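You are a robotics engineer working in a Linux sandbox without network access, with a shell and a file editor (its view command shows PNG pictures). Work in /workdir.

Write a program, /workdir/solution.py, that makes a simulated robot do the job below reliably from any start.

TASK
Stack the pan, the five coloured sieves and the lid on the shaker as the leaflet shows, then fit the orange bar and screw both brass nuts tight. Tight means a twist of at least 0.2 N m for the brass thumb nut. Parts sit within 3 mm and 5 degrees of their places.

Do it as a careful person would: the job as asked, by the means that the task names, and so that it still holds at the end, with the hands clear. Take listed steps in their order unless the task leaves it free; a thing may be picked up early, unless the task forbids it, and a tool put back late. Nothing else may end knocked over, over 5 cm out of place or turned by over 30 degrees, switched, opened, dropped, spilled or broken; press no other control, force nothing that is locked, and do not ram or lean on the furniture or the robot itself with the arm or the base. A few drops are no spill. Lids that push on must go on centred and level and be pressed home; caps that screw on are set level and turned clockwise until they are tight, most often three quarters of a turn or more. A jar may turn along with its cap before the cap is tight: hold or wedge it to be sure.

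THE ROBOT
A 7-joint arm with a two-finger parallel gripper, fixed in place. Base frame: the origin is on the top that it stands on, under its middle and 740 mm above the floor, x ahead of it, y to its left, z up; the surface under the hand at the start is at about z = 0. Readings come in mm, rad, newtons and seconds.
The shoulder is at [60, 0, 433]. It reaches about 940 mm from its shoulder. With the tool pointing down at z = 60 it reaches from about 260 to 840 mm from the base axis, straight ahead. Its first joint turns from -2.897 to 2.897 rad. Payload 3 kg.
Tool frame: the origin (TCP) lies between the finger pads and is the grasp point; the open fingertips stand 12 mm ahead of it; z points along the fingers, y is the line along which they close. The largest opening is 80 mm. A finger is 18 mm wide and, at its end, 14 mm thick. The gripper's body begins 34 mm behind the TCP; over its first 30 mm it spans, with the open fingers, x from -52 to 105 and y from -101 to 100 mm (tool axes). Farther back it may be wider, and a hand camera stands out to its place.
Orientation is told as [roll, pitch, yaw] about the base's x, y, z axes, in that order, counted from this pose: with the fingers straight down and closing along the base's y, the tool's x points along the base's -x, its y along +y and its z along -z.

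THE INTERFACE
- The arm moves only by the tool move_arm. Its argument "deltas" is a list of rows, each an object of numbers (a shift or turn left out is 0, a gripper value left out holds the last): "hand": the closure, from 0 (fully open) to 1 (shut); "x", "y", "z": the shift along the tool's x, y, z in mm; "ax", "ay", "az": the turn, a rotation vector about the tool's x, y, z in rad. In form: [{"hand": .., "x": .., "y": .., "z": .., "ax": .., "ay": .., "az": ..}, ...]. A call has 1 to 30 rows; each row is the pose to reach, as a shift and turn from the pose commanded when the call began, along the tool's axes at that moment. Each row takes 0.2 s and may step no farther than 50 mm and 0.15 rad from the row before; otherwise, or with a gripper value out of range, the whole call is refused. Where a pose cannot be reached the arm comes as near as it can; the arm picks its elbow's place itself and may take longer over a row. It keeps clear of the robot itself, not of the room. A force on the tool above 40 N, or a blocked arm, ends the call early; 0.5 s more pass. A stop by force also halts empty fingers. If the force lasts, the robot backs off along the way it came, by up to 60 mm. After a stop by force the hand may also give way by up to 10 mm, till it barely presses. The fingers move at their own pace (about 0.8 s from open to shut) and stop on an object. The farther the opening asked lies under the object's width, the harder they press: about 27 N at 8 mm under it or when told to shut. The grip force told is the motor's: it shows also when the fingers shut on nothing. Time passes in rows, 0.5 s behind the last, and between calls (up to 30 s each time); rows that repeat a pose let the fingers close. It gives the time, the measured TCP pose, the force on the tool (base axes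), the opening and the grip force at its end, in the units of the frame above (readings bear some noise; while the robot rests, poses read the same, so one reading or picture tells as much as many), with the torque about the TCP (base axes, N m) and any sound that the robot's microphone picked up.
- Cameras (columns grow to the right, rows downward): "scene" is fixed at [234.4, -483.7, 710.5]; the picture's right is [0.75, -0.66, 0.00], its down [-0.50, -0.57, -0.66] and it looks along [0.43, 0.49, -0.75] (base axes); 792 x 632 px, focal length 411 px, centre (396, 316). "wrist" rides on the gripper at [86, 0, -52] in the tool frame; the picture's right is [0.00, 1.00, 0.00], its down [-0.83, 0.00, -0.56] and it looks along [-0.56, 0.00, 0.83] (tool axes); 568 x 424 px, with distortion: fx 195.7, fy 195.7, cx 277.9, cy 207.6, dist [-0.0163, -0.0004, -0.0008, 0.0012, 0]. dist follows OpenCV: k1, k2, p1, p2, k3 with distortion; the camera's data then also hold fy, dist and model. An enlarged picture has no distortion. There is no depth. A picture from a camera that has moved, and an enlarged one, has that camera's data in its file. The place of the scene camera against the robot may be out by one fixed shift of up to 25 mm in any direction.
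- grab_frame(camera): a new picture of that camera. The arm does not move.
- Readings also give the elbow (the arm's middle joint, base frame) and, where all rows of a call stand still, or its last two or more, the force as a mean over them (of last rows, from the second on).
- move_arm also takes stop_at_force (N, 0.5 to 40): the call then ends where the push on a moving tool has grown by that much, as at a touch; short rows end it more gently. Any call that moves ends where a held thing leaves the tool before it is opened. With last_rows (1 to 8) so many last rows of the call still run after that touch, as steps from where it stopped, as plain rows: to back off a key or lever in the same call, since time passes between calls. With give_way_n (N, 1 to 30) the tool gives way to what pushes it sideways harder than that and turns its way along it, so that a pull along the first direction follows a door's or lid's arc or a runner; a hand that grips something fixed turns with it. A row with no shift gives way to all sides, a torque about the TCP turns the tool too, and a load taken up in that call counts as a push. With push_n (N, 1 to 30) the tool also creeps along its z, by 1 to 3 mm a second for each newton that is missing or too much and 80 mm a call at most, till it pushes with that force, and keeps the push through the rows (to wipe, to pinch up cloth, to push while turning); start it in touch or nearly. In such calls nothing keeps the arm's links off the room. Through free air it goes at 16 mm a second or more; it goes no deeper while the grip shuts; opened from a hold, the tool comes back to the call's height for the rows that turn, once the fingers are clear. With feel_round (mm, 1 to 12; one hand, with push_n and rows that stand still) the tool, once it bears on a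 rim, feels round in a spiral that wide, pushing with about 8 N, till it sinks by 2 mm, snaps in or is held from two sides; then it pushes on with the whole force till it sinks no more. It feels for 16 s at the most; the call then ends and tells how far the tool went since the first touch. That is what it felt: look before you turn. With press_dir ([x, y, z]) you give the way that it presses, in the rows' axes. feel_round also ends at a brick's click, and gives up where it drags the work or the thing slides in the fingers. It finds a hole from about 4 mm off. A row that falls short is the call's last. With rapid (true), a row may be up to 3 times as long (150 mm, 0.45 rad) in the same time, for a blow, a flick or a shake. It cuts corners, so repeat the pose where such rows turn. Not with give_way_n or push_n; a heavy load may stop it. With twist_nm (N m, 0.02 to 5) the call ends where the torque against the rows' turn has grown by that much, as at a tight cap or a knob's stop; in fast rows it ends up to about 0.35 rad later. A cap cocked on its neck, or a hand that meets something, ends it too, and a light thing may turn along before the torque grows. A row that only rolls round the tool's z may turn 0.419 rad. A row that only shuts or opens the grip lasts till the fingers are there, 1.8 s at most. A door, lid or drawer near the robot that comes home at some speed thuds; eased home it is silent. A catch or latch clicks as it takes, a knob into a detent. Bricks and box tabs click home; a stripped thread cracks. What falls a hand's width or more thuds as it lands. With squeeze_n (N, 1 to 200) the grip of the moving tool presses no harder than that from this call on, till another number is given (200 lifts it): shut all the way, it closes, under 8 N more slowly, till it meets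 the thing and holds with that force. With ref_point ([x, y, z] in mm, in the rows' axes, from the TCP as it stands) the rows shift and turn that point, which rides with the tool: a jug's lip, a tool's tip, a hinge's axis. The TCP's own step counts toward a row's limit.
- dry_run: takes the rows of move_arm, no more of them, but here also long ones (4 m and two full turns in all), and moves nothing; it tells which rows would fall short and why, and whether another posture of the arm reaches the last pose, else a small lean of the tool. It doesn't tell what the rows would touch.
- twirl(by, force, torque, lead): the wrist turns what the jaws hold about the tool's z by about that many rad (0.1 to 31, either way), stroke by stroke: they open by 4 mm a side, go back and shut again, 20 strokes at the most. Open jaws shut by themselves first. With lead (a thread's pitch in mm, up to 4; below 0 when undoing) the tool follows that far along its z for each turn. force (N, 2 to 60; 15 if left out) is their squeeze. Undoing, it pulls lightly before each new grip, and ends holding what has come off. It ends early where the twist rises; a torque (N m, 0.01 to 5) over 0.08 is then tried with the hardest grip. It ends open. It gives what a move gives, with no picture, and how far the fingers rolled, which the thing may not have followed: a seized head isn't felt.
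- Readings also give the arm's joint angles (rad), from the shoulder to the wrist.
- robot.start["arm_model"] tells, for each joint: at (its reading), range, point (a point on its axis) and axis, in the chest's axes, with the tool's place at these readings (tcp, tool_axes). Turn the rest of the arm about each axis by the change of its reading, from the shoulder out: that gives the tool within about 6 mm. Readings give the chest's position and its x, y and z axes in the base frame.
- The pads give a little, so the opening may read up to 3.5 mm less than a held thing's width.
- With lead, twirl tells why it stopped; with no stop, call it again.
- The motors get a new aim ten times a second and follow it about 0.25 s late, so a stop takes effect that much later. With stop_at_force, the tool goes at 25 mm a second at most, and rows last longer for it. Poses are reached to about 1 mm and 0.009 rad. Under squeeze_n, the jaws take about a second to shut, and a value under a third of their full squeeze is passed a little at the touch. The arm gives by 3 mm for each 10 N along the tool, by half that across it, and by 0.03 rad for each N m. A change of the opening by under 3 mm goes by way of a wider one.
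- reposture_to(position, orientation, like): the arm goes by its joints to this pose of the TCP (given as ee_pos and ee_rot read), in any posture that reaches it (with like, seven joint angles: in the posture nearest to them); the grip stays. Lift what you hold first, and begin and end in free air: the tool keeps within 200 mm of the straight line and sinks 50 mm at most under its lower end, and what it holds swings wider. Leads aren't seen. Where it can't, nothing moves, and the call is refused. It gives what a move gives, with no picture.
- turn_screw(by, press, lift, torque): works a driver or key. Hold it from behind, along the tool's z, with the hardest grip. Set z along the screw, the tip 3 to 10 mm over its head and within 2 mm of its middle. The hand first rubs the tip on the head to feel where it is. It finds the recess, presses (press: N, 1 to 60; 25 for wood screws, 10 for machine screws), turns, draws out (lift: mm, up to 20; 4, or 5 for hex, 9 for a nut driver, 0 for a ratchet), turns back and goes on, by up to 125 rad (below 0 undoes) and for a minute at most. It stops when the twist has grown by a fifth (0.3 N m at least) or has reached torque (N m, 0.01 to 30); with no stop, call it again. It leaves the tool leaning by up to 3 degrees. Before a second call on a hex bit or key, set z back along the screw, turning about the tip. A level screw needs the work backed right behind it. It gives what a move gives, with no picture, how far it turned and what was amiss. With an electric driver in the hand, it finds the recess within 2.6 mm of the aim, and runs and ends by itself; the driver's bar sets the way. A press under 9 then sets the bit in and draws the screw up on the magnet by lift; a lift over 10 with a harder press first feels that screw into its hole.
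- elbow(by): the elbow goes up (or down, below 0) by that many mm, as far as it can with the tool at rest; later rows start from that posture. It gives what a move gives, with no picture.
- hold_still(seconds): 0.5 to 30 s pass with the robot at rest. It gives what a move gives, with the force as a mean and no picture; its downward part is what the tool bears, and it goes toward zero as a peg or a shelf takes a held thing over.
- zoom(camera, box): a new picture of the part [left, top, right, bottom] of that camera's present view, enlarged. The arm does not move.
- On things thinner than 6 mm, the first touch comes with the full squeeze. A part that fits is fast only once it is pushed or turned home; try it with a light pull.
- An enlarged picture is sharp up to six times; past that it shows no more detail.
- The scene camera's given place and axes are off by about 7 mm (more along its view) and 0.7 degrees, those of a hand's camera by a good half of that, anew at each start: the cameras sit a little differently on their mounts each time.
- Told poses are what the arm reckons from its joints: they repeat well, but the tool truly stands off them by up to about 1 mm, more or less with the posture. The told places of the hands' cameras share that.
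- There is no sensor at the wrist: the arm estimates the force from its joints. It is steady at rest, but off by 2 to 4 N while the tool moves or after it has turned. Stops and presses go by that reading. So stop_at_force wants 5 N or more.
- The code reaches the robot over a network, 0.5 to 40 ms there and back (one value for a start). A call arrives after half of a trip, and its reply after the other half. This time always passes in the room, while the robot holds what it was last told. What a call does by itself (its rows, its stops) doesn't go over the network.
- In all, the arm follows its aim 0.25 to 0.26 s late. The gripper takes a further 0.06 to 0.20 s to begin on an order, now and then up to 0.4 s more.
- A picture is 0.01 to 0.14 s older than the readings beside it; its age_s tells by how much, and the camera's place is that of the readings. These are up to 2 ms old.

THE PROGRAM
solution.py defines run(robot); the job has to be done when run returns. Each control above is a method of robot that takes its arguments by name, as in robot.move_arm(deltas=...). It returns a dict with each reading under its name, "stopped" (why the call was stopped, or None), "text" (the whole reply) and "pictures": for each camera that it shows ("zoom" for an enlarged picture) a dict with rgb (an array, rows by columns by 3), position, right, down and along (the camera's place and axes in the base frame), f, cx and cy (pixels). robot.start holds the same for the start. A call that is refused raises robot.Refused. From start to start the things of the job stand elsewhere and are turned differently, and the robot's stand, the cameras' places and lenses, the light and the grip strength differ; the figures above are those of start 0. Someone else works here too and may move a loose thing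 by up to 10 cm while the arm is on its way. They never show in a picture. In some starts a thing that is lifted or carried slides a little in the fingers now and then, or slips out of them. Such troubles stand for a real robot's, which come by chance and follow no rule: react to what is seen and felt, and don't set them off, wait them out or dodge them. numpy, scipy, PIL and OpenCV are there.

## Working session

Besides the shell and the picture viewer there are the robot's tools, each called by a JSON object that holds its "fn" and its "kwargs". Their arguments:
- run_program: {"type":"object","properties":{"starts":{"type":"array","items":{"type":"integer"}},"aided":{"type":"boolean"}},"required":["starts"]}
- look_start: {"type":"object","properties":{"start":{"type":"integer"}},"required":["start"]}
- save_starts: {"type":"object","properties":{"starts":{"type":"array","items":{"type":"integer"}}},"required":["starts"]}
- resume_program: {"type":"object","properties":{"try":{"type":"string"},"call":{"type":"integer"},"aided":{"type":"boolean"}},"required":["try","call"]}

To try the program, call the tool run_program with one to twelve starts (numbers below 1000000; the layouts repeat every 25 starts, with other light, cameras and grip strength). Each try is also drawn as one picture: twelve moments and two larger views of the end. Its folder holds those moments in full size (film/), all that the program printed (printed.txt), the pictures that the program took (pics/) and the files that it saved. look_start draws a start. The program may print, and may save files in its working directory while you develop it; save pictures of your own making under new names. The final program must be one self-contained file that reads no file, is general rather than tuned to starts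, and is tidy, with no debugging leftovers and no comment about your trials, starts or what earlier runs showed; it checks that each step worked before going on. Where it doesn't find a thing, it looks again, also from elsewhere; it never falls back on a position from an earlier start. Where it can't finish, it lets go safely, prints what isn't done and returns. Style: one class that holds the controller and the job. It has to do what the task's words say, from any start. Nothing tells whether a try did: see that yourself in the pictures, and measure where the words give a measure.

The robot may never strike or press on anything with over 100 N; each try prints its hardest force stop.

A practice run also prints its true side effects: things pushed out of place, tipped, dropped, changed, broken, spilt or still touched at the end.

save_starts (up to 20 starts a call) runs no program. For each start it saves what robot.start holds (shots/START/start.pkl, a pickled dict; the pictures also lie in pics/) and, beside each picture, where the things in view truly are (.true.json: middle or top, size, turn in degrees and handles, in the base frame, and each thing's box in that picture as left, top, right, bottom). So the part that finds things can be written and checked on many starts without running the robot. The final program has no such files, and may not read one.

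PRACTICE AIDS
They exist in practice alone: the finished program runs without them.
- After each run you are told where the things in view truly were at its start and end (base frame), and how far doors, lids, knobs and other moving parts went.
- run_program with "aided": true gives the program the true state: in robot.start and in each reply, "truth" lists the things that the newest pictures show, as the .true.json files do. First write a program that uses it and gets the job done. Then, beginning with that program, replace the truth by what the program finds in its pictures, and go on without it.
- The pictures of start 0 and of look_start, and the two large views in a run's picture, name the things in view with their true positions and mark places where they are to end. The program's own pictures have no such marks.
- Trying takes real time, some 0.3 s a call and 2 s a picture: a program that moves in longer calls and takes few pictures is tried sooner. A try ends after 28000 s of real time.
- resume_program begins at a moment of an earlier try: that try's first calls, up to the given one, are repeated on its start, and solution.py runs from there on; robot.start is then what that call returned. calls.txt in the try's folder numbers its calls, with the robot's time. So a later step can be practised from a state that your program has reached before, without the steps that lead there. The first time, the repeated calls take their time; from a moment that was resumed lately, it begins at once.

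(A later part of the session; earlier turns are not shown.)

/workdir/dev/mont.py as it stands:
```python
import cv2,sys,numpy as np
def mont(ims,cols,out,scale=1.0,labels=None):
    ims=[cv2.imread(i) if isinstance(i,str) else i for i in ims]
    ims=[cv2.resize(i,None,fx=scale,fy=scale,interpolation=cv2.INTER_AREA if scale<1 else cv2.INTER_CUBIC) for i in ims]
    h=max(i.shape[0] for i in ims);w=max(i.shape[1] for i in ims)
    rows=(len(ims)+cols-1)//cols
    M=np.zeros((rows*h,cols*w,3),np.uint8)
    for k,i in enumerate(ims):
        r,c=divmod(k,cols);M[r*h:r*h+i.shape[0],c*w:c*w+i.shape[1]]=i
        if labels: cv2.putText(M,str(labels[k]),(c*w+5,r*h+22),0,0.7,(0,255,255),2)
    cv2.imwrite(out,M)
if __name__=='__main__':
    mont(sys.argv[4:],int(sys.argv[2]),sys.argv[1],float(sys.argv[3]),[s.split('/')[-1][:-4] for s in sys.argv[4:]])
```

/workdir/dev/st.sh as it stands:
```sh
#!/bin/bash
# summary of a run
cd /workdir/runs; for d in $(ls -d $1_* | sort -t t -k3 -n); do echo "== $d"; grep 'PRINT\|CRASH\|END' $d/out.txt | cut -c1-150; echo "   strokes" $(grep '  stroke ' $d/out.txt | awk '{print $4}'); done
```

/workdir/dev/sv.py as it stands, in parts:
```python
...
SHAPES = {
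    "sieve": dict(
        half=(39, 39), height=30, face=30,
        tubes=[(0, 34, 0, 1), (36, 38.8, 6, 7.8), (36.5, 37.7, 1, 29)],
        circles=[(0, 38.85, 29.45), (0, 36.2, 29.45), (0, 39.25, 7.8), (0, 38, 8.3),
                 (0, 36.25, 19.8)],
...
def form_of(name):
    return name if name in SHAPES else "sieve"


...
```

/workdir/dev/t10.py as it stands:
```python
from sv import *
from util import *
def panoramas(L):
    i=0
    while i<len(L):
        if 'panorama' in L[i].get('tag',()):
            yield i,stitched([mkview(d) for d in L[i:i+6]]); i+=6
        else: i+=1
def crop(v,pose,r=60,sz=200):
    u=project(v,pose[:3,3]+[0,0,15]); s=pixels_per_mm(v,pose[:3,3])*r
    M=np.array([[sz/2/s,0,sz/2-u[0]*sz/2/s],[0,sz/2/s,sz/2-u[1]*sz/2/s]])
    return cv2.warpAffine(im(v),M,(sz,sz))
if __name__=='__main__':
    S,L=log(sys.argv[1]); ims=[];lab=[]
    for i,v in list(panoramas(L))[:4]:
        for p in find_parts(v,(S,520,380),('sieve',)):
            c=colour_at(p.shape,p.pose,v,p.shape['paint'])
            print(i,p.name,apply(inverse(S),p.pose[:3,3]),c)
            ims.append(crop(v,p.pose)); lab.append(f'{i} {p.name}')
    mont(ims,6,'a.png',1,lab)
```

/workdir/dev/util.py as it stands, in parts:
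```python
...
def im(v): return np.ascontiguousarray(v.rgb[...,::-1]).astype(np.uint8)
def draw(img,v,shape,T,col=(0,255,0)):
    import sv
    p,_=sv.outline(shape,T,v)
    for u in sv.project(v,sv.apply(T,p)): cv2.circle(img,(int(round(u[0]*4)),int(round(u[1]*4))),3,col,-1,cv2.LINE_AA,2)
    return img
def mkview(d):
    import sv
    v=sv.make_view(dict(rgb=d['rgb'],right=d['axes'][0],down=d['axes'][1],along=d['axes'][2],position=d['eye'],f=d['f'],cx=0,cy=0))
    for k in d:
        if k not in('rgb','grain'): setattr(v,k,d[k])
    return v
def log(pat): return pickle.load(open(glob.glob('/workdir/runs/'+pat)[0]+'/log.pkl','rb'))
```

```bash
cd /workdir/dev && ./st.sh 033
```

```text
== 033_start5
 124.3 PRINT Setback: TEST green slipped
 227.1 PRINT Setback: TEST red slipped
 292.7 PRINT Setback: the hand can't get at the red
 354.1 PRINT Setback: the hand can't get at the red
 412.9 PRINT Setback: the hand can't get at the red
 471.2 PRINT Setback: the hand can't get at the red
 471.2 CRASH Traceback (most recent call last):
 471.2 END grip 40.9 real 631 shaker [460.05 204.71] 0.1
   strokes
== 033_start6
  46.0 PRINT Setback: the pan isn't where it was seen
 155.9 PRINT Setback: TEST green slipped
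 306.1 PRINT Setback: TEST red slipped
 424.2 PRINT Setback: TEST lid slipped
 527.3 PRINT Setback: TEST bar slipped
 594.8 PRINT Setback: TEST nut slipped
 760.9 PRINT Setback: TEST nut slipped
 823.5 PRINT Setback: the nut isn't where it was seen
 892.6 PRINT Setback: the nut isn't where it was seen
1250.2 PRINT The stack is built and clamped.
1250.2 END grip 35.3 real 1269 shaker [ 155.49 -460.55] -90.0
   strokes 0.52+ 0.20- 0.26+ 0.45- 0.42- 0.37- 0.47+
== 033_start9
 157.3 PRINT Setback: TEST green slipped
 313.2 PRINT Setback: TEST red slipped
 357.2 PRINT Setback: the red isn't where it was seen
 404.3 PRINT Setback: the red isn't where it was seen
 450.1 PRINT Setback: the red isn't where it was seen
 505.6 PRINT Setback: the red isn't where it was seen
 505.6 CRASH Traceback (most recent call last):
 505.6 END grip 25.6 real 675 shaker [ 469.62 -179.96] -45.0
   strokes
== 033_start12
 160.9 PRINT Setback: TEST green slipped
 292.4 PRINT Setback: TEST red slipped
 334.1 PRINT Setback: the red isn't where it was seen
 478.5 PRINT Setback: TEST lid slipped
 534.5 PRINT Setback: the bar isn't where it was seen
 640.8 PRINT Setback: TEST nut slipped
 946.4 PRINT Setback: the nut isn't where it was seen
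1037.9 PRINT Setback: the nut isn't where it was seen
1125.6 PRINT Setback: the nut isn't where it was seen
1223.7 PRINT Setback: the nut isn't where it was seen
1223.7 CRASH Traceback (most recent call last):
1223.7 END grip 44.3 real 1415 shaker [180.05 470.14] 45.1
   strokes 0.28+ 0.23+ 0.29+ 0.38+
== 033_start13
 118.4 PRINT Setback: TEST green slipped
 243.7 PRINT Setback: TEST red slipped
 295.4 PRINT Setback: the red isn't where it was seen
 397.2 PRINT Setback: the black slipped out of the fingers
 430.4 PRINT Setback: the black isn't where it was seen
 469.9 PRINT Setback: the black isn't where it was seen
 513.8 PRINT Setback: the black isn't where it was seen
 550.7 PRINT Setback: the black isn't where it was seen
 550.7 CRASH Traceback (most recent call last):
 550.7 END grip 36.3 real 749 shaker [ 505.14 -215.71] -45.0
   strokes
== 033_start16
 131.9 PRINT Setback: TEST green slipped
 286.7 PRINT Setback: TEST red slipped
 415.2 PRINT Setback: TEST lid slipped
 519.1 PRINT Setback: TEST bar slipped
 585.4 PRINT Setback: it found no way there; nothing moved
 841.2 PRINT Setback: TEST nut slipped
 843.3 PRINT Setback: there is no clear way for the arm
 845.4 PRINT Setback: there is no clear way for the arm
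 847.7 PRINT Setback: there is no clear way for the arm
 850.0 PRINT Setback: there is no clear way for the arm
 850.0 CRASH Traceback (most recent call last):
 850.0 END grip 40.5 real 931 shaker [ 469.93 -180.59] -45.0
   strokes 0.28- 0.38- 0.45- 0.42- 0.32+
```

```bash
cd /workdir/runs; w() { awk -v a=$2 -v b=$3 '$1>=a && $1<=b' $1/out.txt | cut -c1-${4:-190}; }; echo 5; w 033_start5 227 293; echo 9; w 033_start9 313 405; echo 13; w 033_start13 243 470 | grep -v ' route\| mv '
```

```text
5
 227.1 PRINT Setback: TEST red slipped
 229.3 FIT red
 267.2  survey 69.9s bar(15.7,140.8,0.0) lid(166.4,16.2,0.0) black(-256.8,63.3,0.0) nut(261.7,169.3,0.0) nut(305.5,-179.0,0.0) leaflet [ 16. 295. 132.] clutter 1041
 267.2  plan plan_delivery 0.2s ('4.0', '(0.1,-162.2,209.0|z -0.000,0.000,-1.0|x -0)', '(0.1,-37.2,179.0|z -0.000,0.000,-1.0|x -0)', '[ 0.23  0.05 -0.12  2.72  0.02  0.37 -3.05]')
 287.5   meas 70 look_at_seat/find red q0.40 (3.9,-5.1,126.1|z 0.048,0.023,1.0|x -0) d [  3.9  -4.9 -10.9]
 292.7   exam 78 search red q0.88 True (-296.4,23.3,18.2|z -0.388,-0.388,0.8|x -3) d [ 7.6  9.3 18.2]
 292.7  plan plan_grasp 1.4s None
 292.7  plan plan_touch 1.5s None
 292.7 PRINT Setback: the hand can't get at the red
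9
 313.2 PRINT Setback: TEST red slipped
 315.9 FIT red
 345.1  survey 66.7s bar(18.3,127.4,0.0) lid(252.3,100.1,0.0) red(-347.3,175.7,0.0) red(-318.7,118.5,0.0) bar(-111.4,197.6,0.0) nut(345.6,-88.5,0.0) nut(235.1,-171.5,0.0) leaflet [ -4. 279. 
 345.1  plan plan_grasp 0.1s ('6.2', '(-337.7,211.4,77.0|z -0.000,0.000,-1.0|x -15)', '(-337.7,211.4,27.0|z -0.000,0.000,-1.0|x -15)', '[ 0.58  0.5   0.    2.67  0.   -0.03 -1.52]')
 352.7   route 0.3s (-250.0,130.0,110.0|z -0.000,-0.000,-1.0|x -33)
 357.2   exam 101 approach red q0.34 False (-328.0,181.3,21.5|z -0.574,-0.124,0.8|x -6) d [19.2  5.6 21.5]
 357.2 PRINT Setback: the red isn't where it was seen
 363.2 FIT red
 363.2   route 0.2s (-250.0,130.0,200.0|z -0.000,-0.000,-1.0|x -33)
 393.9  survey 54.5s bar(18.7,127.4,0.0) lid(252.7,100.2,0.0) red(-348.9,152.1,0.0) nut(345.4,-88.6,0.0) nut(235.0,-171.5,0.0) leaflet [ -4. 279. 132.] clutter 1033
 393.9  plan plan_grasp 1.0s ('21.0', '(-313.2,161.7,77.0|z -0.000,0.000,-1.0|x -75)', '(-313.2,161.7,27.0|z -0.000,0.000,-1.0|x -75)', '[ 0.48  0.48  0.    2.79  0.   -0.13 -0.57]')
 404.3   exam 126 approach red q0.45 False (-326.2,153.4,19.9|z -0.062,0.093,1.0|x -1) d [22.7  1.3 19.9]
 404.3 PRINT Setback: the red isn't where it was seen
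13
 243.7 PRINT Setback: TEST red slipped
 245.9 FIT red
 284.0  survey 62.9s lid(137.7,-64.4,0.0) bar(-59.2,-173.0,0.0) red(-232.7,152.6,0.0) black(-176.3,127.7,0.0) nut(166.4,-152.9,0.0) nut(90.3,-172.6,0.0) leaflet [ -0. 311. 132.] clutter 931
 284.0  plan plan_grasp 0.1s ('5.6', '(-242.3,116.9,77.0|z 0.000,-0.000,-1.0|x 165)', '(-242.3,116.9,27.0|z 0.000,-0.000,-1.0|x 165)', '[ 0.11  0.49 -0.    2.74  0.   -0.08  1.15]')
 295.4   exam 88 approach red q0.21 False (-252.2,133.5,25.7|z 0.600,0.397,0.7|x -9) d [-19.4 -19.2  25.7]
 295.4 PRINT Setback: the red isn't where it was seen
 300.9 FIT red
 332.3  survey 65.5s lid(137.9,-63.8,0.0) bar(-59.2,-173.1,0.0) red(-219.8,143.2,0.0) nut(166.4,-153.2,0.0) nut(90.6,-172.0,0.0) leaflet [ -0. 311. 132.] clutter 906
 332.3  plan plan_grasp 0.3s ('5.4', '(-187.7,161.7,77.0|z -0.000,0.000,-1.0|x -60)', '(-187.7,161.7,27.0|z -0.000,0.000,-1.0|x -60)', '[ 0.07  0.54  0.    2.54 -0.    0.06 -1.24]')
 342.8   exam 113 approach red q0.99 True (-205.2,142.6,30.0|z -0.001,0.001,1.0|x 0) d [14.6 -0.6 30. ]
 342.8  plan plan_grasp 0.1s ('4.7', '(-169.5,152.2,107.0|z 0.001,-0.001,-1.0|x -75)', '(-169.5,152.2,57.0|z 0.001,-0.001,-1.0|x -75)', '[ 0.03  0.44 -0.    2.56 -0.    0.14 -1.02]')
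 348.1   exam 114 approach red q0.96 True (-205.1,142.7,29.9|z -0.001,0.002,1.0|x 0) d [ 0.1  0.1 -0.1]
 353.8  plan plan_delivery 0.1s ('3.6', '(0.7,-161.8,189.4|z 0.000,-0.002,-1.0|x -180)', '(0.7,-36.8,159.4|z 0.000,-0.002,-1.0|x -180)', '[-0.71  0.25 -0.06  2.5   0.04  0.39 -0.02]')
 360.6   meas 115 measure_held/deliver red q0.97 (0.6,-125.1,162.3|z -0.002,0.000,1.0|x -105) d [0.1 0.9 0.3]
 362.5   meas 116 measure_held/lower_onto/deliver red q0.97 (1.1,0.0,161.3|z -0.003,0.004,1.0|x -105) d [0. 0. 0.]
 367.8   meas 117 measure_held/lower_onto/deliver red q0.98 (0.9,0.1,132.3|z 0.001,0.000,1.0|x -105) d [ 0.  0. -0.]
 370.1   meas 118 deliver red q0.95 (0.9,-0.1,132.1|z 0.000,-0.001,1.0|x -105) d [0.  1.  0.1]
 371.8 FIT black
 374.6  survey 11.7s bar(-59.2,-173.2,0.0) lid(137.2,-64.0,0.0) black(-176.6,127.4,0.0) nut(166.4,-153.5,0.0) nut(90.0,-172.1,0.0) leaflet [ -0. 311. 132.] clutter 902
 374.6  plan plan_grasp 0.1s ('5.3', '(-144.5,145.9,77.0|z -0.000,0.000,-1.0|x -60)', '(-144.5,145.9,27.0|z -0.000,0.000,-1.0|x -60)', '[-0.02  0.56  0.    2.48  0.    0.1  -1.33]')
 383.6   exam 125 approach black q0.95 True (-176.2,127.7,0.0|z 0.000,0.000,1.0|x 0) d [0.4 0.3 0. ]
 389.1  plan plan_delivery 0.2s ('3.1', '(-0.1,-162.3,213.6|z -0.005,0.003,-1.0|x -180)', '(-0.1,-37.3,183.6|z -0.005,0.003,-1.0|x -180)', '[-0.71  0.18 -0.07  2.51  0.03  0.46 -0.03]')
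 395.3   meas 126 measure_held/deliver black q0.95 (0.2,-125.6,180.0|z 0.006,0.001,1.0|x -120) d [ 0.6  0.2 -6.1]
 397.2   NOTE move (-0.9,-56.7,214.0|z -0.007,0.003,-1.0|x -180) [-0.3, 6.6, 0.2] 0.0 stopped in row 6: the held thing left the tool; the commanded pose is now the measured one
 397.2 PRINT Setback: the black slipped out of the fingers
 399.4 FIT black
 416.9  survey 37.8s lid(137.6,-63.7,0.0) bar(-59.1,-173.1,0.0) black(-47.0,-97.0,0.0) nut(90.3,-171.9,0.0) nut(166.5,-153.2,0.0) leaflet [ -0. 311. 132.] clutter 914
 416.9  plan plan_grasp 0.3s ('7.4', '(-79.0,-78.5,77.0|z 0.000,0.000,-1.0|x -120)', '(-79.0,-78.5,27.0|z 0.000,0.000,-1.0|x -120)', '[-0.57  0.51  0.    2.63 -0.   -0.   -0.83]')
 430.4   exam 145 approach black q0.39 False (-56.3,-108.7,19.4|z -0.006,0.673,0.7|x 0) d [ -9.3 -11.7  19.4]
 430.4 PRINT Setback: the black isn't where it was seen
 436.1 FIT black
 455.6  survey 42.1s lid(137.8,-64.0,0.0) bar(-59.1,-172.9,0.0) black(-34.2,-74.5,0.0) nut(90.4,-172.2,0.0) nut(166.8,-153.5,0.0) leaflet [ -0. 311. 132.] clutter 907
 455.6  plan plan_grasp 1.3s ('15.7', '(-71.2,-74.5,78.2|z 0.000,0.149,-1.0|x -90)', '(-71.2,-74.5,28.2|z 0.000,0.149,-1.0|x -90)', '[-0.95  0.55  0.29  2.62  0.01 -0.02 -1.49]')
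 469.9   exam 164 approach black q0.42 False (-43.8,-120.2,24.7|z 0.004,0.605,0.8|x -0) d [ -9.6 -45.7  24.7]
 469.9 PRINT Setback: the black isn't where it was seen
```

```bash
cd /workdir/dev; cat > show2.py <<'EOF'
# show2.py scale cols run:idx[r] ...
from sv import *
from util import *
ims=[];lab=[];C={}
for a in sys.argv[3:]:
    r,i=a.split(':')
    if r not in C: C={r:log(r.replace('_','_start'))}
    d=C[r][1][int(i.strip('r'))]; v=mkview(d); img=im(v)
    if 'pose' in d and 'r' not in i: draw(img,v,SHAPES[form_of(d['name'])],d['pose'])
    ims.append(img); lab.append(a+' '+d.get('name',''))
mont(ims,int(sys.argv[2]),'a.png',float(sys.argv[1]),lab)
EOF
cd ../runs;  w() { awk -v a=$2 -v b=$3 '$1>=a && $1<=b' $1/out.txt | cut -c1-${4:-170}; }; echo 12; w 033_start12 640 1040 | grep -v ' route\| mv \|stroke\| meas '; echo 6; w 033_start6 760 1000 | grep -v ' route\| mv \|stroke\| meas '; echo 16;  w 033_start16 580 600;  w 033_start16 835 845; cd ../dev; python3 show2.py 0.6 3 033_5:78 033_9:101 033_9:126 033_13:88 033_13:145 033_13:164
```

```text
12
 640.8 PRINT Setback: TEST nut slipped
 642.8 FIT nut
 663.7  survey 28.9s nut(302.0,-117.0,0.0) leaflet [ 60. 267. 132.] clutter 1107
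 663.7  plan plan_grasp 0.1s ('5.0', '(302.0,-117.0,64.5|z 0.000,-0.000,-1.0|x 180)', '(302.0,-117.0,14.5|z 0.000,-0.000,-1.0|x 180)', '[ 0.97  1.12 -0.    1.26  0.    0.
 670.9   exam 201 approach nut q0.88 True (301.8,-117.2,0.0|z 0.000,0.000,1.0|x 0) d [-0.2 -0.1  0. ]
 676.4  plan plan_delivery 0.4s ('4.0', '(-74.2,-124.6,272.4|z 0.002,0.001,-1.0|x -150)', '(-74.2,0.4,242.4|z 0.002,0.001,-1.0|x -150)', '[ 1.22 -0.25 -0.1   2.83 -0.05  
 689.2   NOTE move (-73.7,0.3,242.3|z 0.003,-0.004,-1.0|x -150) [-0.1, -0.1, 0.3] 25.4 stopped in row 9: the force on the tool changed by as much as was asked; the comman
 691.6  plan tighten 0.0s ('0.6', '(-74.0,0.0,272.0|z 0.000,0.000,-1.0|x -150)', '(-74.0,0.0,242.0|z 0.000,0.000,-1.0|x -150)', '[ 1.41 -0.08 -0.    2.65 -0.    0.58  0.1
 896.3  survey 26.0s leaflet [ 60. 267. 132.] clutter 1090
 896.3  plan plan_delivery 0.3s ('2.4', '(74.0,-125.0,292.0|z 0.000,0.000,-1.0|x -165)', '(74.0,0.0,262.0|z 0.000,0.000,-1.0|x -165)', '[ 1.12  0.09 -0.09  2.36  0.01  0.
 912.5   exam 248 search nut q0.78 True (93.5,-163.6,49.6|z -0.000,-1.000,-0.0|x 90) d [-2.5  2.4 49.6]
 912.5  plan plan_grasp 0.0s ('57.2', '(93.5,-174.3,103.1|z 0.000,0.739,-0.7|x 90)', '(93.5,-172.7,53.1|z 0.000,0.739,-0.7|x 90)', '[-0.26  1.06  0.9   2.22  0.03  0.45  
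 936.2   exam 249 approach nut q0.59 True (100.6,-174.4,13.2|z -0.006,-0.997,0.1|x -90) d [36.1  7.1 11.9]
 936.2  plan plan_grasp 0.0s ('57.8', '(100.6,-179.4,67.5|z 0.004,0.664,-0.7|x 90)', '(100.6,-183.1,17.6|z 0.004,0.664,-0.7|x 90)', '[-0.13  1.05  0.79  2.17  0.03  0.37 
 940.9   exam 250 approach nut q0.60 True (107.3,-174.2,12.4|z -0.001,-0.988,0.2|x -90) d [ 0.7  6.7 -0.3]
 940.9  plan plan_grasp 0.0s ('54.1', '(107.3,-174.7,67.0|z 0.000,0.600,-0.8|x 90)', '(107.3,-182.5,17.6|z 0.000,0.600,-0.8|x 90)', '[-0.03  1.    0.74  2.16  0.03  0.34 
 946.4   exam 251 approach nut q0.59 True (113.1,-173.0,12.2|z -0.000,-0.974,0.2|x -90) d [ 0.   5.7 -1.2]
 946.4 PRINT Setback: the nut isn't where it was seen
 951.1 FIT nut
 971.3  survey 24.7s leaflet [ 60. 267. 132.] clutter 1086
 971.3  plan plan_delivery 0.4s ('2.2', '(74.0,-125.0,292.0|z 0.000,0.000,-1.0|x -165)', '(74.0,0.0,262.0|z 0.000,0.000,-1.0|x -165)', '[ 1.12  0.09 -0.09  2.36  0.01  0.
 986.5   exam 295 search nut q0.76 True (93.6,-163.8,49.6|z 0.003,-1.000,-0.0|x 90) d [-2.4  2.2 49.6]
 986.5  plan plan_grasp 0.1s ('59.1', '(93.7,-174.4,103.1|z -0.002,0.738,-0.7|x 90)', '(93.7,-172.9,53.1|z -0.002,0.738,-0.7|x 90)', '[-0.08  0.9   0.78  2.19  0.46  0.5 
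1024.6   exam 296 approach nut q0.60 True (100.0,-174.5,13.2|z -0.001,-0.997,0.1|x -90) d [36.   6.3 11.9]
1024.6  plan plan_grasp 0.1s ('59.9', '(100.0,-179.5,67.5|z 0.000,0.663,-0.7|x 90)', '(100.0,-183.2,17.7|z 0.000,0.663,-0.7|x 90)', '[0.05 0.92 0.67 2.15 0.46 0.42 0.9 ]'
1031.1   exam 297 approach nut q0.62 True (98.9,-174.1,12.6|z -0.003,-0.988,0.2|x -90) d [ 0.5 -1.1 -0.5]
1031.1  plan plan_grasp 0.1s ('56.4', '(98.9,-174.8,67.2|z 0.002,0.603,-0.8|x 90)', '(98.8,-182.4,17.8|z 0.002,0.603,-0.8|x 90)', '[0.12 0.88 0.64 2.17 0.45 0.37 0.95]')
1037.9   exam 298 approach nut q0.59 True (103.1,-173.0,12.5|z 0.002,-0.973,0.2|x -90) d [-0.1  4.3 -1.1]
1037.9 PRINT Setback: the nut isn't where it was seen
6
 760.9 PRINT Setback: TEST nut slipped
 762.9 FIT nut
 773.4  survey 17.3s nut(22.9,139.6,0.0) leaflet [-36. 299. 132.] clutter 983
 773.4  plan plan_grasp 0.2s ('7.0', '(22.9,139.6,64.5|z -0.000,0.000,-1.0|x -45)', '(22.9,139.6,14.5|z -0.000,0.000,-1.0|x -45)', '[-1.01  0.71 -0.08  2.16  0.19  0.28 -
 781.3   exam 194 approach nut q0.81 True (21.0,141.6,14.0|z 0.000,-0.000,-1.0|x 180) d [-2.  2. 14.]
 781.3  plan plan_grasp 0.4s ('162.7', '(21.0,141.6,67.5|z -0.282,-0.489,-0.8|x -120)', '(21.0,141.6,17.5|z -0.282,-0.489,-0.8|x -120)', '[-1.22  0.89  0.21  1.71 -0.5   
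 791.5   exam 195 approach nut q0.70 True (21.1,141.1,14.0|z 0.000,0.000,-1.0|x -180) d [-0.1 -0.5  0. ]
 800.3  plan set_down 0.9s ('17.8', '(60.0,120.0,66.6|z -0.371,-0.170,-0.9|x 25)', '(60.0,120.0,16.6|z -0.371,-0.170,-0.9|x 25)', '[-1.16  0.87 -0.02  1.72 -0.    0.98 -3
 811.1   NOTE move (60.6,120.5,21.1|z -0.369,-0.166,-0.9|x 25) [-1.3, 0.4, 0.9] 25.8 stopped in row 6: the force on the tool changed by as much as was asked; the commande
 813.3  plan plan_grasp 0.4s ('11.4', '(60.0,120.0,64.5|z 0.000,-0.000,-1.0|x 100)', '(60.0,120.0,14.5|z 0.000,-0.000,-1.0|x 100)', '[-0.94  0.76 -0.2   2.06  0.4   0.36 
 823.5   exam 196 approach nut q0.46 False (59.9,117.0,13.5|z -0.997,0.078,0.0|x 176) d [ 1.3  2.7 13.5]
 823.5 PRINT Setback: the nut isn't where it was seen
 830.0 FIT nut
 842.6  survey 17.5s nut(39.3,112.9,0.0) leaflet [-36. 299. 132.] clutter 1003
 842.6  plan plan_grasp 0.6s ('15.9', '(39.3,112.9,64.5|z 0.000,-0.000,-1.0|x 105)', '(39.3,112.9,14.5|z 0.000,-0.000,-1.0|x 105)', '[-0.45  0.9  -0.63  2.06  1.07  0.55 
 856.0   exam 209 approach nut q0.77 True (37.7,114.8,14.0|z 0.000,0.000,-1.0|x -180) d [-1.6  1.9 14. ]
 856.0  plan plan_grasp 0.2s ('158.8', '(37.7,114.8,67.5|z -0.399,-0.399,-0.8|x -135)', '(37.7,114.8,17.5|z -0.399,-0.399,-0.8|x -135)', '[-0.92  0.92 -0.21  1.67 -0.01  
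 867.0   exam 210 approach nut q0.75 True (37.2,114.6,14.0|z 0.000,0.000,-1.0|x -180) d [ 0.5 -0.2  0. ]
 875.5  plan set_down 0.9s ('18.1', '(20.0,120.0,66.6|z 0.244,-0.327,-0.9|x 127)', '(20.0,120.0,16.6|z 0.244,-0.327,-0.9|x 127)', '[-0.43  0.84 -0.57  2.22 -0.02  0.2   1
 886.8   NOTE move (20.2,121.1,19.2|z 0.248,-0.325,-0.9|x 127) [1.7, -0.3, -1.2] 25.5 stopped in row 6: the force on the tool changed by as much as was asked; the command
 889.0  plan plan_grasp 0.3s ('12.4', '(20.0,120.0,64.5|z -0.000,-0.000,-1.0|x 67)', '(20.0,120.0,14.5|z -0.000,-0.000,-1.0|x 67)', '[-0.77  0.73 -0.29  2.17  0.64  0.32 
 892.6   exam 211 approach nut q0.34 False (26.4,114.1,13.5|z -0.965,0.261,0.0|x 165) d [ 8.6  1.6 13.5]
 892.6 PRINT Setback: the nut isn't where it was seen
 898.8 FIT nut
 911.6  survey 16.1s nut(38.3,103.6,0.0) leaflet [-36. 299. 132.] clutter 994
 911.6  plan plan_grasp 0.6s ('16.5', '(38.3,103.6,64.5|z -0.000,-0.000,-1.0|x 90)', '(38.3,103.6,14.5|z -0.000,-0.000,-1.0|x 90)', '[-0.48  0.88 -0.61  2.08  1.06  0.53 
 925.1   exam 224 approach nut q0.82 True (36.6,105.1,14.0|z 0.000,-0.000,-1.0|x 180) d [-1.6  1.5 14. ]
 925.1  plan plan_grasp 0.2s ('160.6', '(36.6,105.1,67.3|z -0.507,-0.507,-0.7|x -135)', '(36.6,105.1,17.3|z -0.507,-0.507,-0.7|x -135)', '[-1.41  1.08  0.39  1.44 -0.55  
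 934.7   exam 225 approach nut q0.85 True (36.4,104.9,14.0|z 0.000,0.000,-1.0|x -180) d [ 0.3 -0.2  0. ]
 940.0  plan set_down 0.6s ('19.1', '(20.0,120.0,66.6|z 0.244,-0.327,-0.9|x 127)', '(20.0,120.0,16.6|z 0.244,-0.327,-0.9|x 127)', '[-0.43  0.84 -0.57  2.22 -0.02  0.2   1
 949.8   NOTE move (20.0,120.1,18.8|z 0.246,-0.327,-0.9|x 127) [0.5, 0.0, 1.9] 25.8 stopped in row 6: the force on the tool changed by as much as was asked; the commanded
 952.0  plan plan_grasp 0.3s ('12.9', '(20.0,120.0,64.5|z 0.000,-0.000,-1.0|x 127)', '(20.0,120.0,14.5|z 0.000,-0.000,-1.0|x 127)', '[-0.94  0.7  -0.16  2.19  0.38  0.27 
 956.5   exam 226 approach nut q0.83 True (17.9,121.2,13.5|z 0.576,-0.818,0.0|x -55) d [-2.3 -1.  13.5]
 956.5  plan plan_grasp 0.1s ('110.3', '(23.1,113.9,64.5|z -0.000,0.000,-1.0|x -55)', '(23.1,113.9,14.5|z -0.000,0.000,-1.0|x -55)', '[-0.79  0.74 -0.29  2.16  0.64  0.32
 969.4   exam 227 approach nut q0.86 True (17.7,121.1,13.5|z 0.576,-0.817,0.0|x -55) d [ 0.  -0.2  0.1]
 975.0  plan set_down 0.5s ('31.1', '(-40.0,120.0,66.8|z 0.603,-0.388,-0.7|x -33)', '(-40.0,120.0,16.8|z 0.603,-0.388,-0.7|x -33)', '[ 0.18  1.17 -0.86  2.45 -0.03 -0.08 
 985.2  plan plan_grasp 0.2s ('10.0', '(-40.0,120.0,64.5|z 0.000,-0.000,-1.0|x 117)', '(-40.0,120.0,14.5|z 0.000,-0.000,-1.0|x 117)', '[-1.1   0.62 -0.    2.38 -0.    0.1
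 995.2   exam 228 approach nut q0.84 True (-46.5,123.9,0.0|z 0.000,0.000,1.0|x 147) d [7.6 0.2 0. ]
 995.2  plan plan_grasp 0.0s ('3.2', '(-46.5,123.9,64.5|z 0.000,-0.000,-1.0|x 117)', '(-46.5,123.9,14.5|z 0.000,-0.000,-1.0|x 117)', '[-1.08  0.62 -0.    2.4  -0.    0.13
 997.8   exam 229 approach nut q0.88 True (-46.6,124.0,0.0|z 0.000,0.000,1.0|x 147) d [ 0.1 -0.1  0. ]
16
 583.0  plan go 0.1s ('6.9', '(220.0,40.0,62.0|z -0.336,0.903,-0.3|x 110)', '(220.0,40.0,62.0|z -0.336,0.903,-0.3|x 110)', '[-0.96  1.42  0.33  1.02  0.82  1.46  0.77]')
 583.0   route 1.0s (250.0,130.0,200.0|z -0.000,-0.000,-1.0|x -10) (220.0,40.0,130.0|z -0.336,0.903,-0.3|x 110)
 585.4 PRINT Setback: it found no way there; nothing moved
 586.3 FIT nut
 586.3  plan plan_delivery 0.1s ('5.9', '(-74.6,-124.9,274.6|z -0.437,-0.003,-0.9|x 180)', '(-74.6,0.1,244.6|z -0.437,-0.003,-0.9|x 180)', '[-0.55 -0.08 -0.14  2.57  0.03
 586.3   route 0.2s (125.0,-130.0,200.0|z 0.000,0.000,-1.0|x -30)
 592.9   meas 182 measure_held/deliver nut q0.87 (-74.0,-124.6,257.2|z 0.000,0.003,1.0|x -180) d [-0.1 -0.1 -0.4]
 594.6   meas 183 measure_held/lower_onto/deliver nut q0.88 (-74.1,0.4,258.1|z 0.004,-0.006,1.0|x -180) d [ 0.3 -0.   0.3]
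 841.2 PRINT Setback: TEST nut slipped
 843.3 FIT nut
 843.3 PRINT Setback: there is no clear way for the arm
```

View /workdir/dev/a.png

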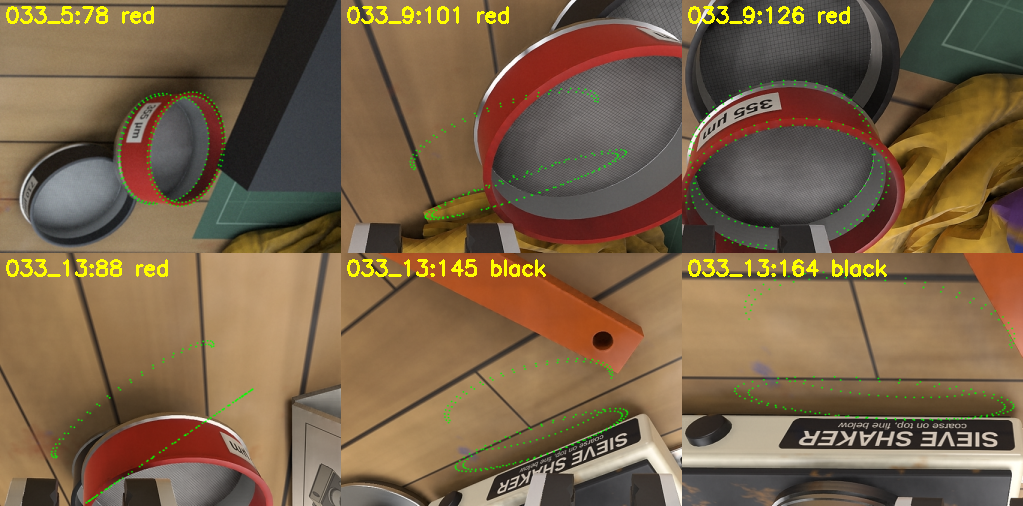

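```bash
cd /workdir/dev; cat pano.py; python3 show2.py 0.6 3 033_13:127 033_13:130 033_13:133 033_13:136 033_12:249 033_6:196; cat e10.py; grep -h -B1 'slipped' ../runs/02[468]*/out.txt ../runs/03*/out.txt | grep NOTE | cut -c1-60
```

```text
from t10 import *
S,L=log(sys.argv[1]); P=list(panoramas(L)); print([i for i,_ in P])
mont([im(P[int(k)][1]) for k in sys.argv[4:]],int(sys.argv[3]),'a.png',float(sys.argv[2]),sys.argv[4:])
def run(robot):
    s=Dev(robot); ME.append(s); t=time.time()
    rng=np.random.default_rng(int(abs(s.tool[0,3])*10))
    def go(T):
        w=s.plan([(0,[T(y)]) for y in span(3,.5)],s.opening)
        if w: s.travel(w.joints)
        return w
    try:
        s.persist(s.take_bearings); s.survey()
        get=lambda n:[p for p in s.loose if p.name==n][0]
        seat={p.name:p.pose for p in s.seats()}
        for name,where in (('nut',None),('nut',None),('green','bar'),('red','yellow'),('lid','shaker')):
          try:
            s.pick_up(get(name),seat[name])
            if name=='nut':
                spot=s.free_spots(SHAPES['sieve'],s.shaker@shift(rng.uniform(0,200),-100))[0][1]; lean=rng.choice([0,0.5,1.0])
                go(lambda y:shift(z=260)@spot@turn(z=y)@FINGERS_DOWN@turn(y=lean)); say('drop nut lean',lean,rel(s.tool))
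            else:
                a=rng.uniform(0,6.3); r=rng.uniform(25,55)
                P=s.shaker@shift(0,-62,45) if where=='shaker' else get(where).pose@shift(r*np.cos(a),r*np.sin(a)*(.6 if where=='bar' else 1),70)
                go(lambda y:P@turn(z=y)@inverse(s.held.pose))
            s.release(); s.move(shift(z=30)@s.tool)
          except Exception as e: say('fail',name,e); s.held=None; s.set_fingers(40); s.move(shift(z=50)@s.tool)
        s.set_fingers(37)
        for lk in LOOKOUTS[:2]:
            s.visit(*lk); s.panorama()
            tr=robot.grab_frame(camera='wrist')['truth']; tr=tr['things'] if isinstance(tr,dict) else tr
            things=[x for x in tr if any(k in x['name'] for k in('thumb','green s','red s','lid'))]
            for x in things:
                s.look(np.array(x['centre'])+lattice([-1,1],[-1,1],0)*(25 if 'nut' in x['name'] else 60)); LOG[-1].update(kind='far',truth=x)
        for x in things:
            say(x)
            try:
              if go(lambda y:shift(*x['centre'])@shift(z=70)@turn(z=y)@FINGERS_DOWN):
                s.look(np.array(x['centre'])+lattice([-1,1],[-1,1],0)*(25 if 'nut' in x['name'] else 55)); LOG[-1].update(kind='near',truth=x)
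            except Exception as e: say('fail',e)
    except Exception: say('CRASH',traceback.format_exc())
    say('END real',round(time.time()-t),'shaker',s.shaker[:2,3],np.degrees(yaw_of(s.shaker)).round(2))
    pickle.dump((s.shaker,LOG),open('log.pkl','wb'))
    pickle.dump({k:v for k,v in vars(s).items() if k not in('robot','lens','reply','view')},open('state.pkl','wb'))
 230.7   NOTE travel (110.4,134.9,110.7|z -0.011,-0.006,-1.0
 340.2   NOTE travel (-77.5,-109.1,270.3|z -0.032,0.002,-1.0
 324.1   NOTE travel (-0.8,-124.5,234.1|z 0.003,-0.002,-1.0|
 425.9   NOTE travel (84.0,-124.3,269.1|z 0.011,-0.003,-1.0|
 329.6   NOTE move (-73.7,-6.5,271.7|z 0.002,-0.008,-1.0|x -
 215.9   NOTE travel (-261.1,55.2,77.3|z 0.001,0.006,-1.0|x 
 397.2   NOTE move (-0.9,-56.7,214.0|z -0.007,0.003,-1.0|x -
```

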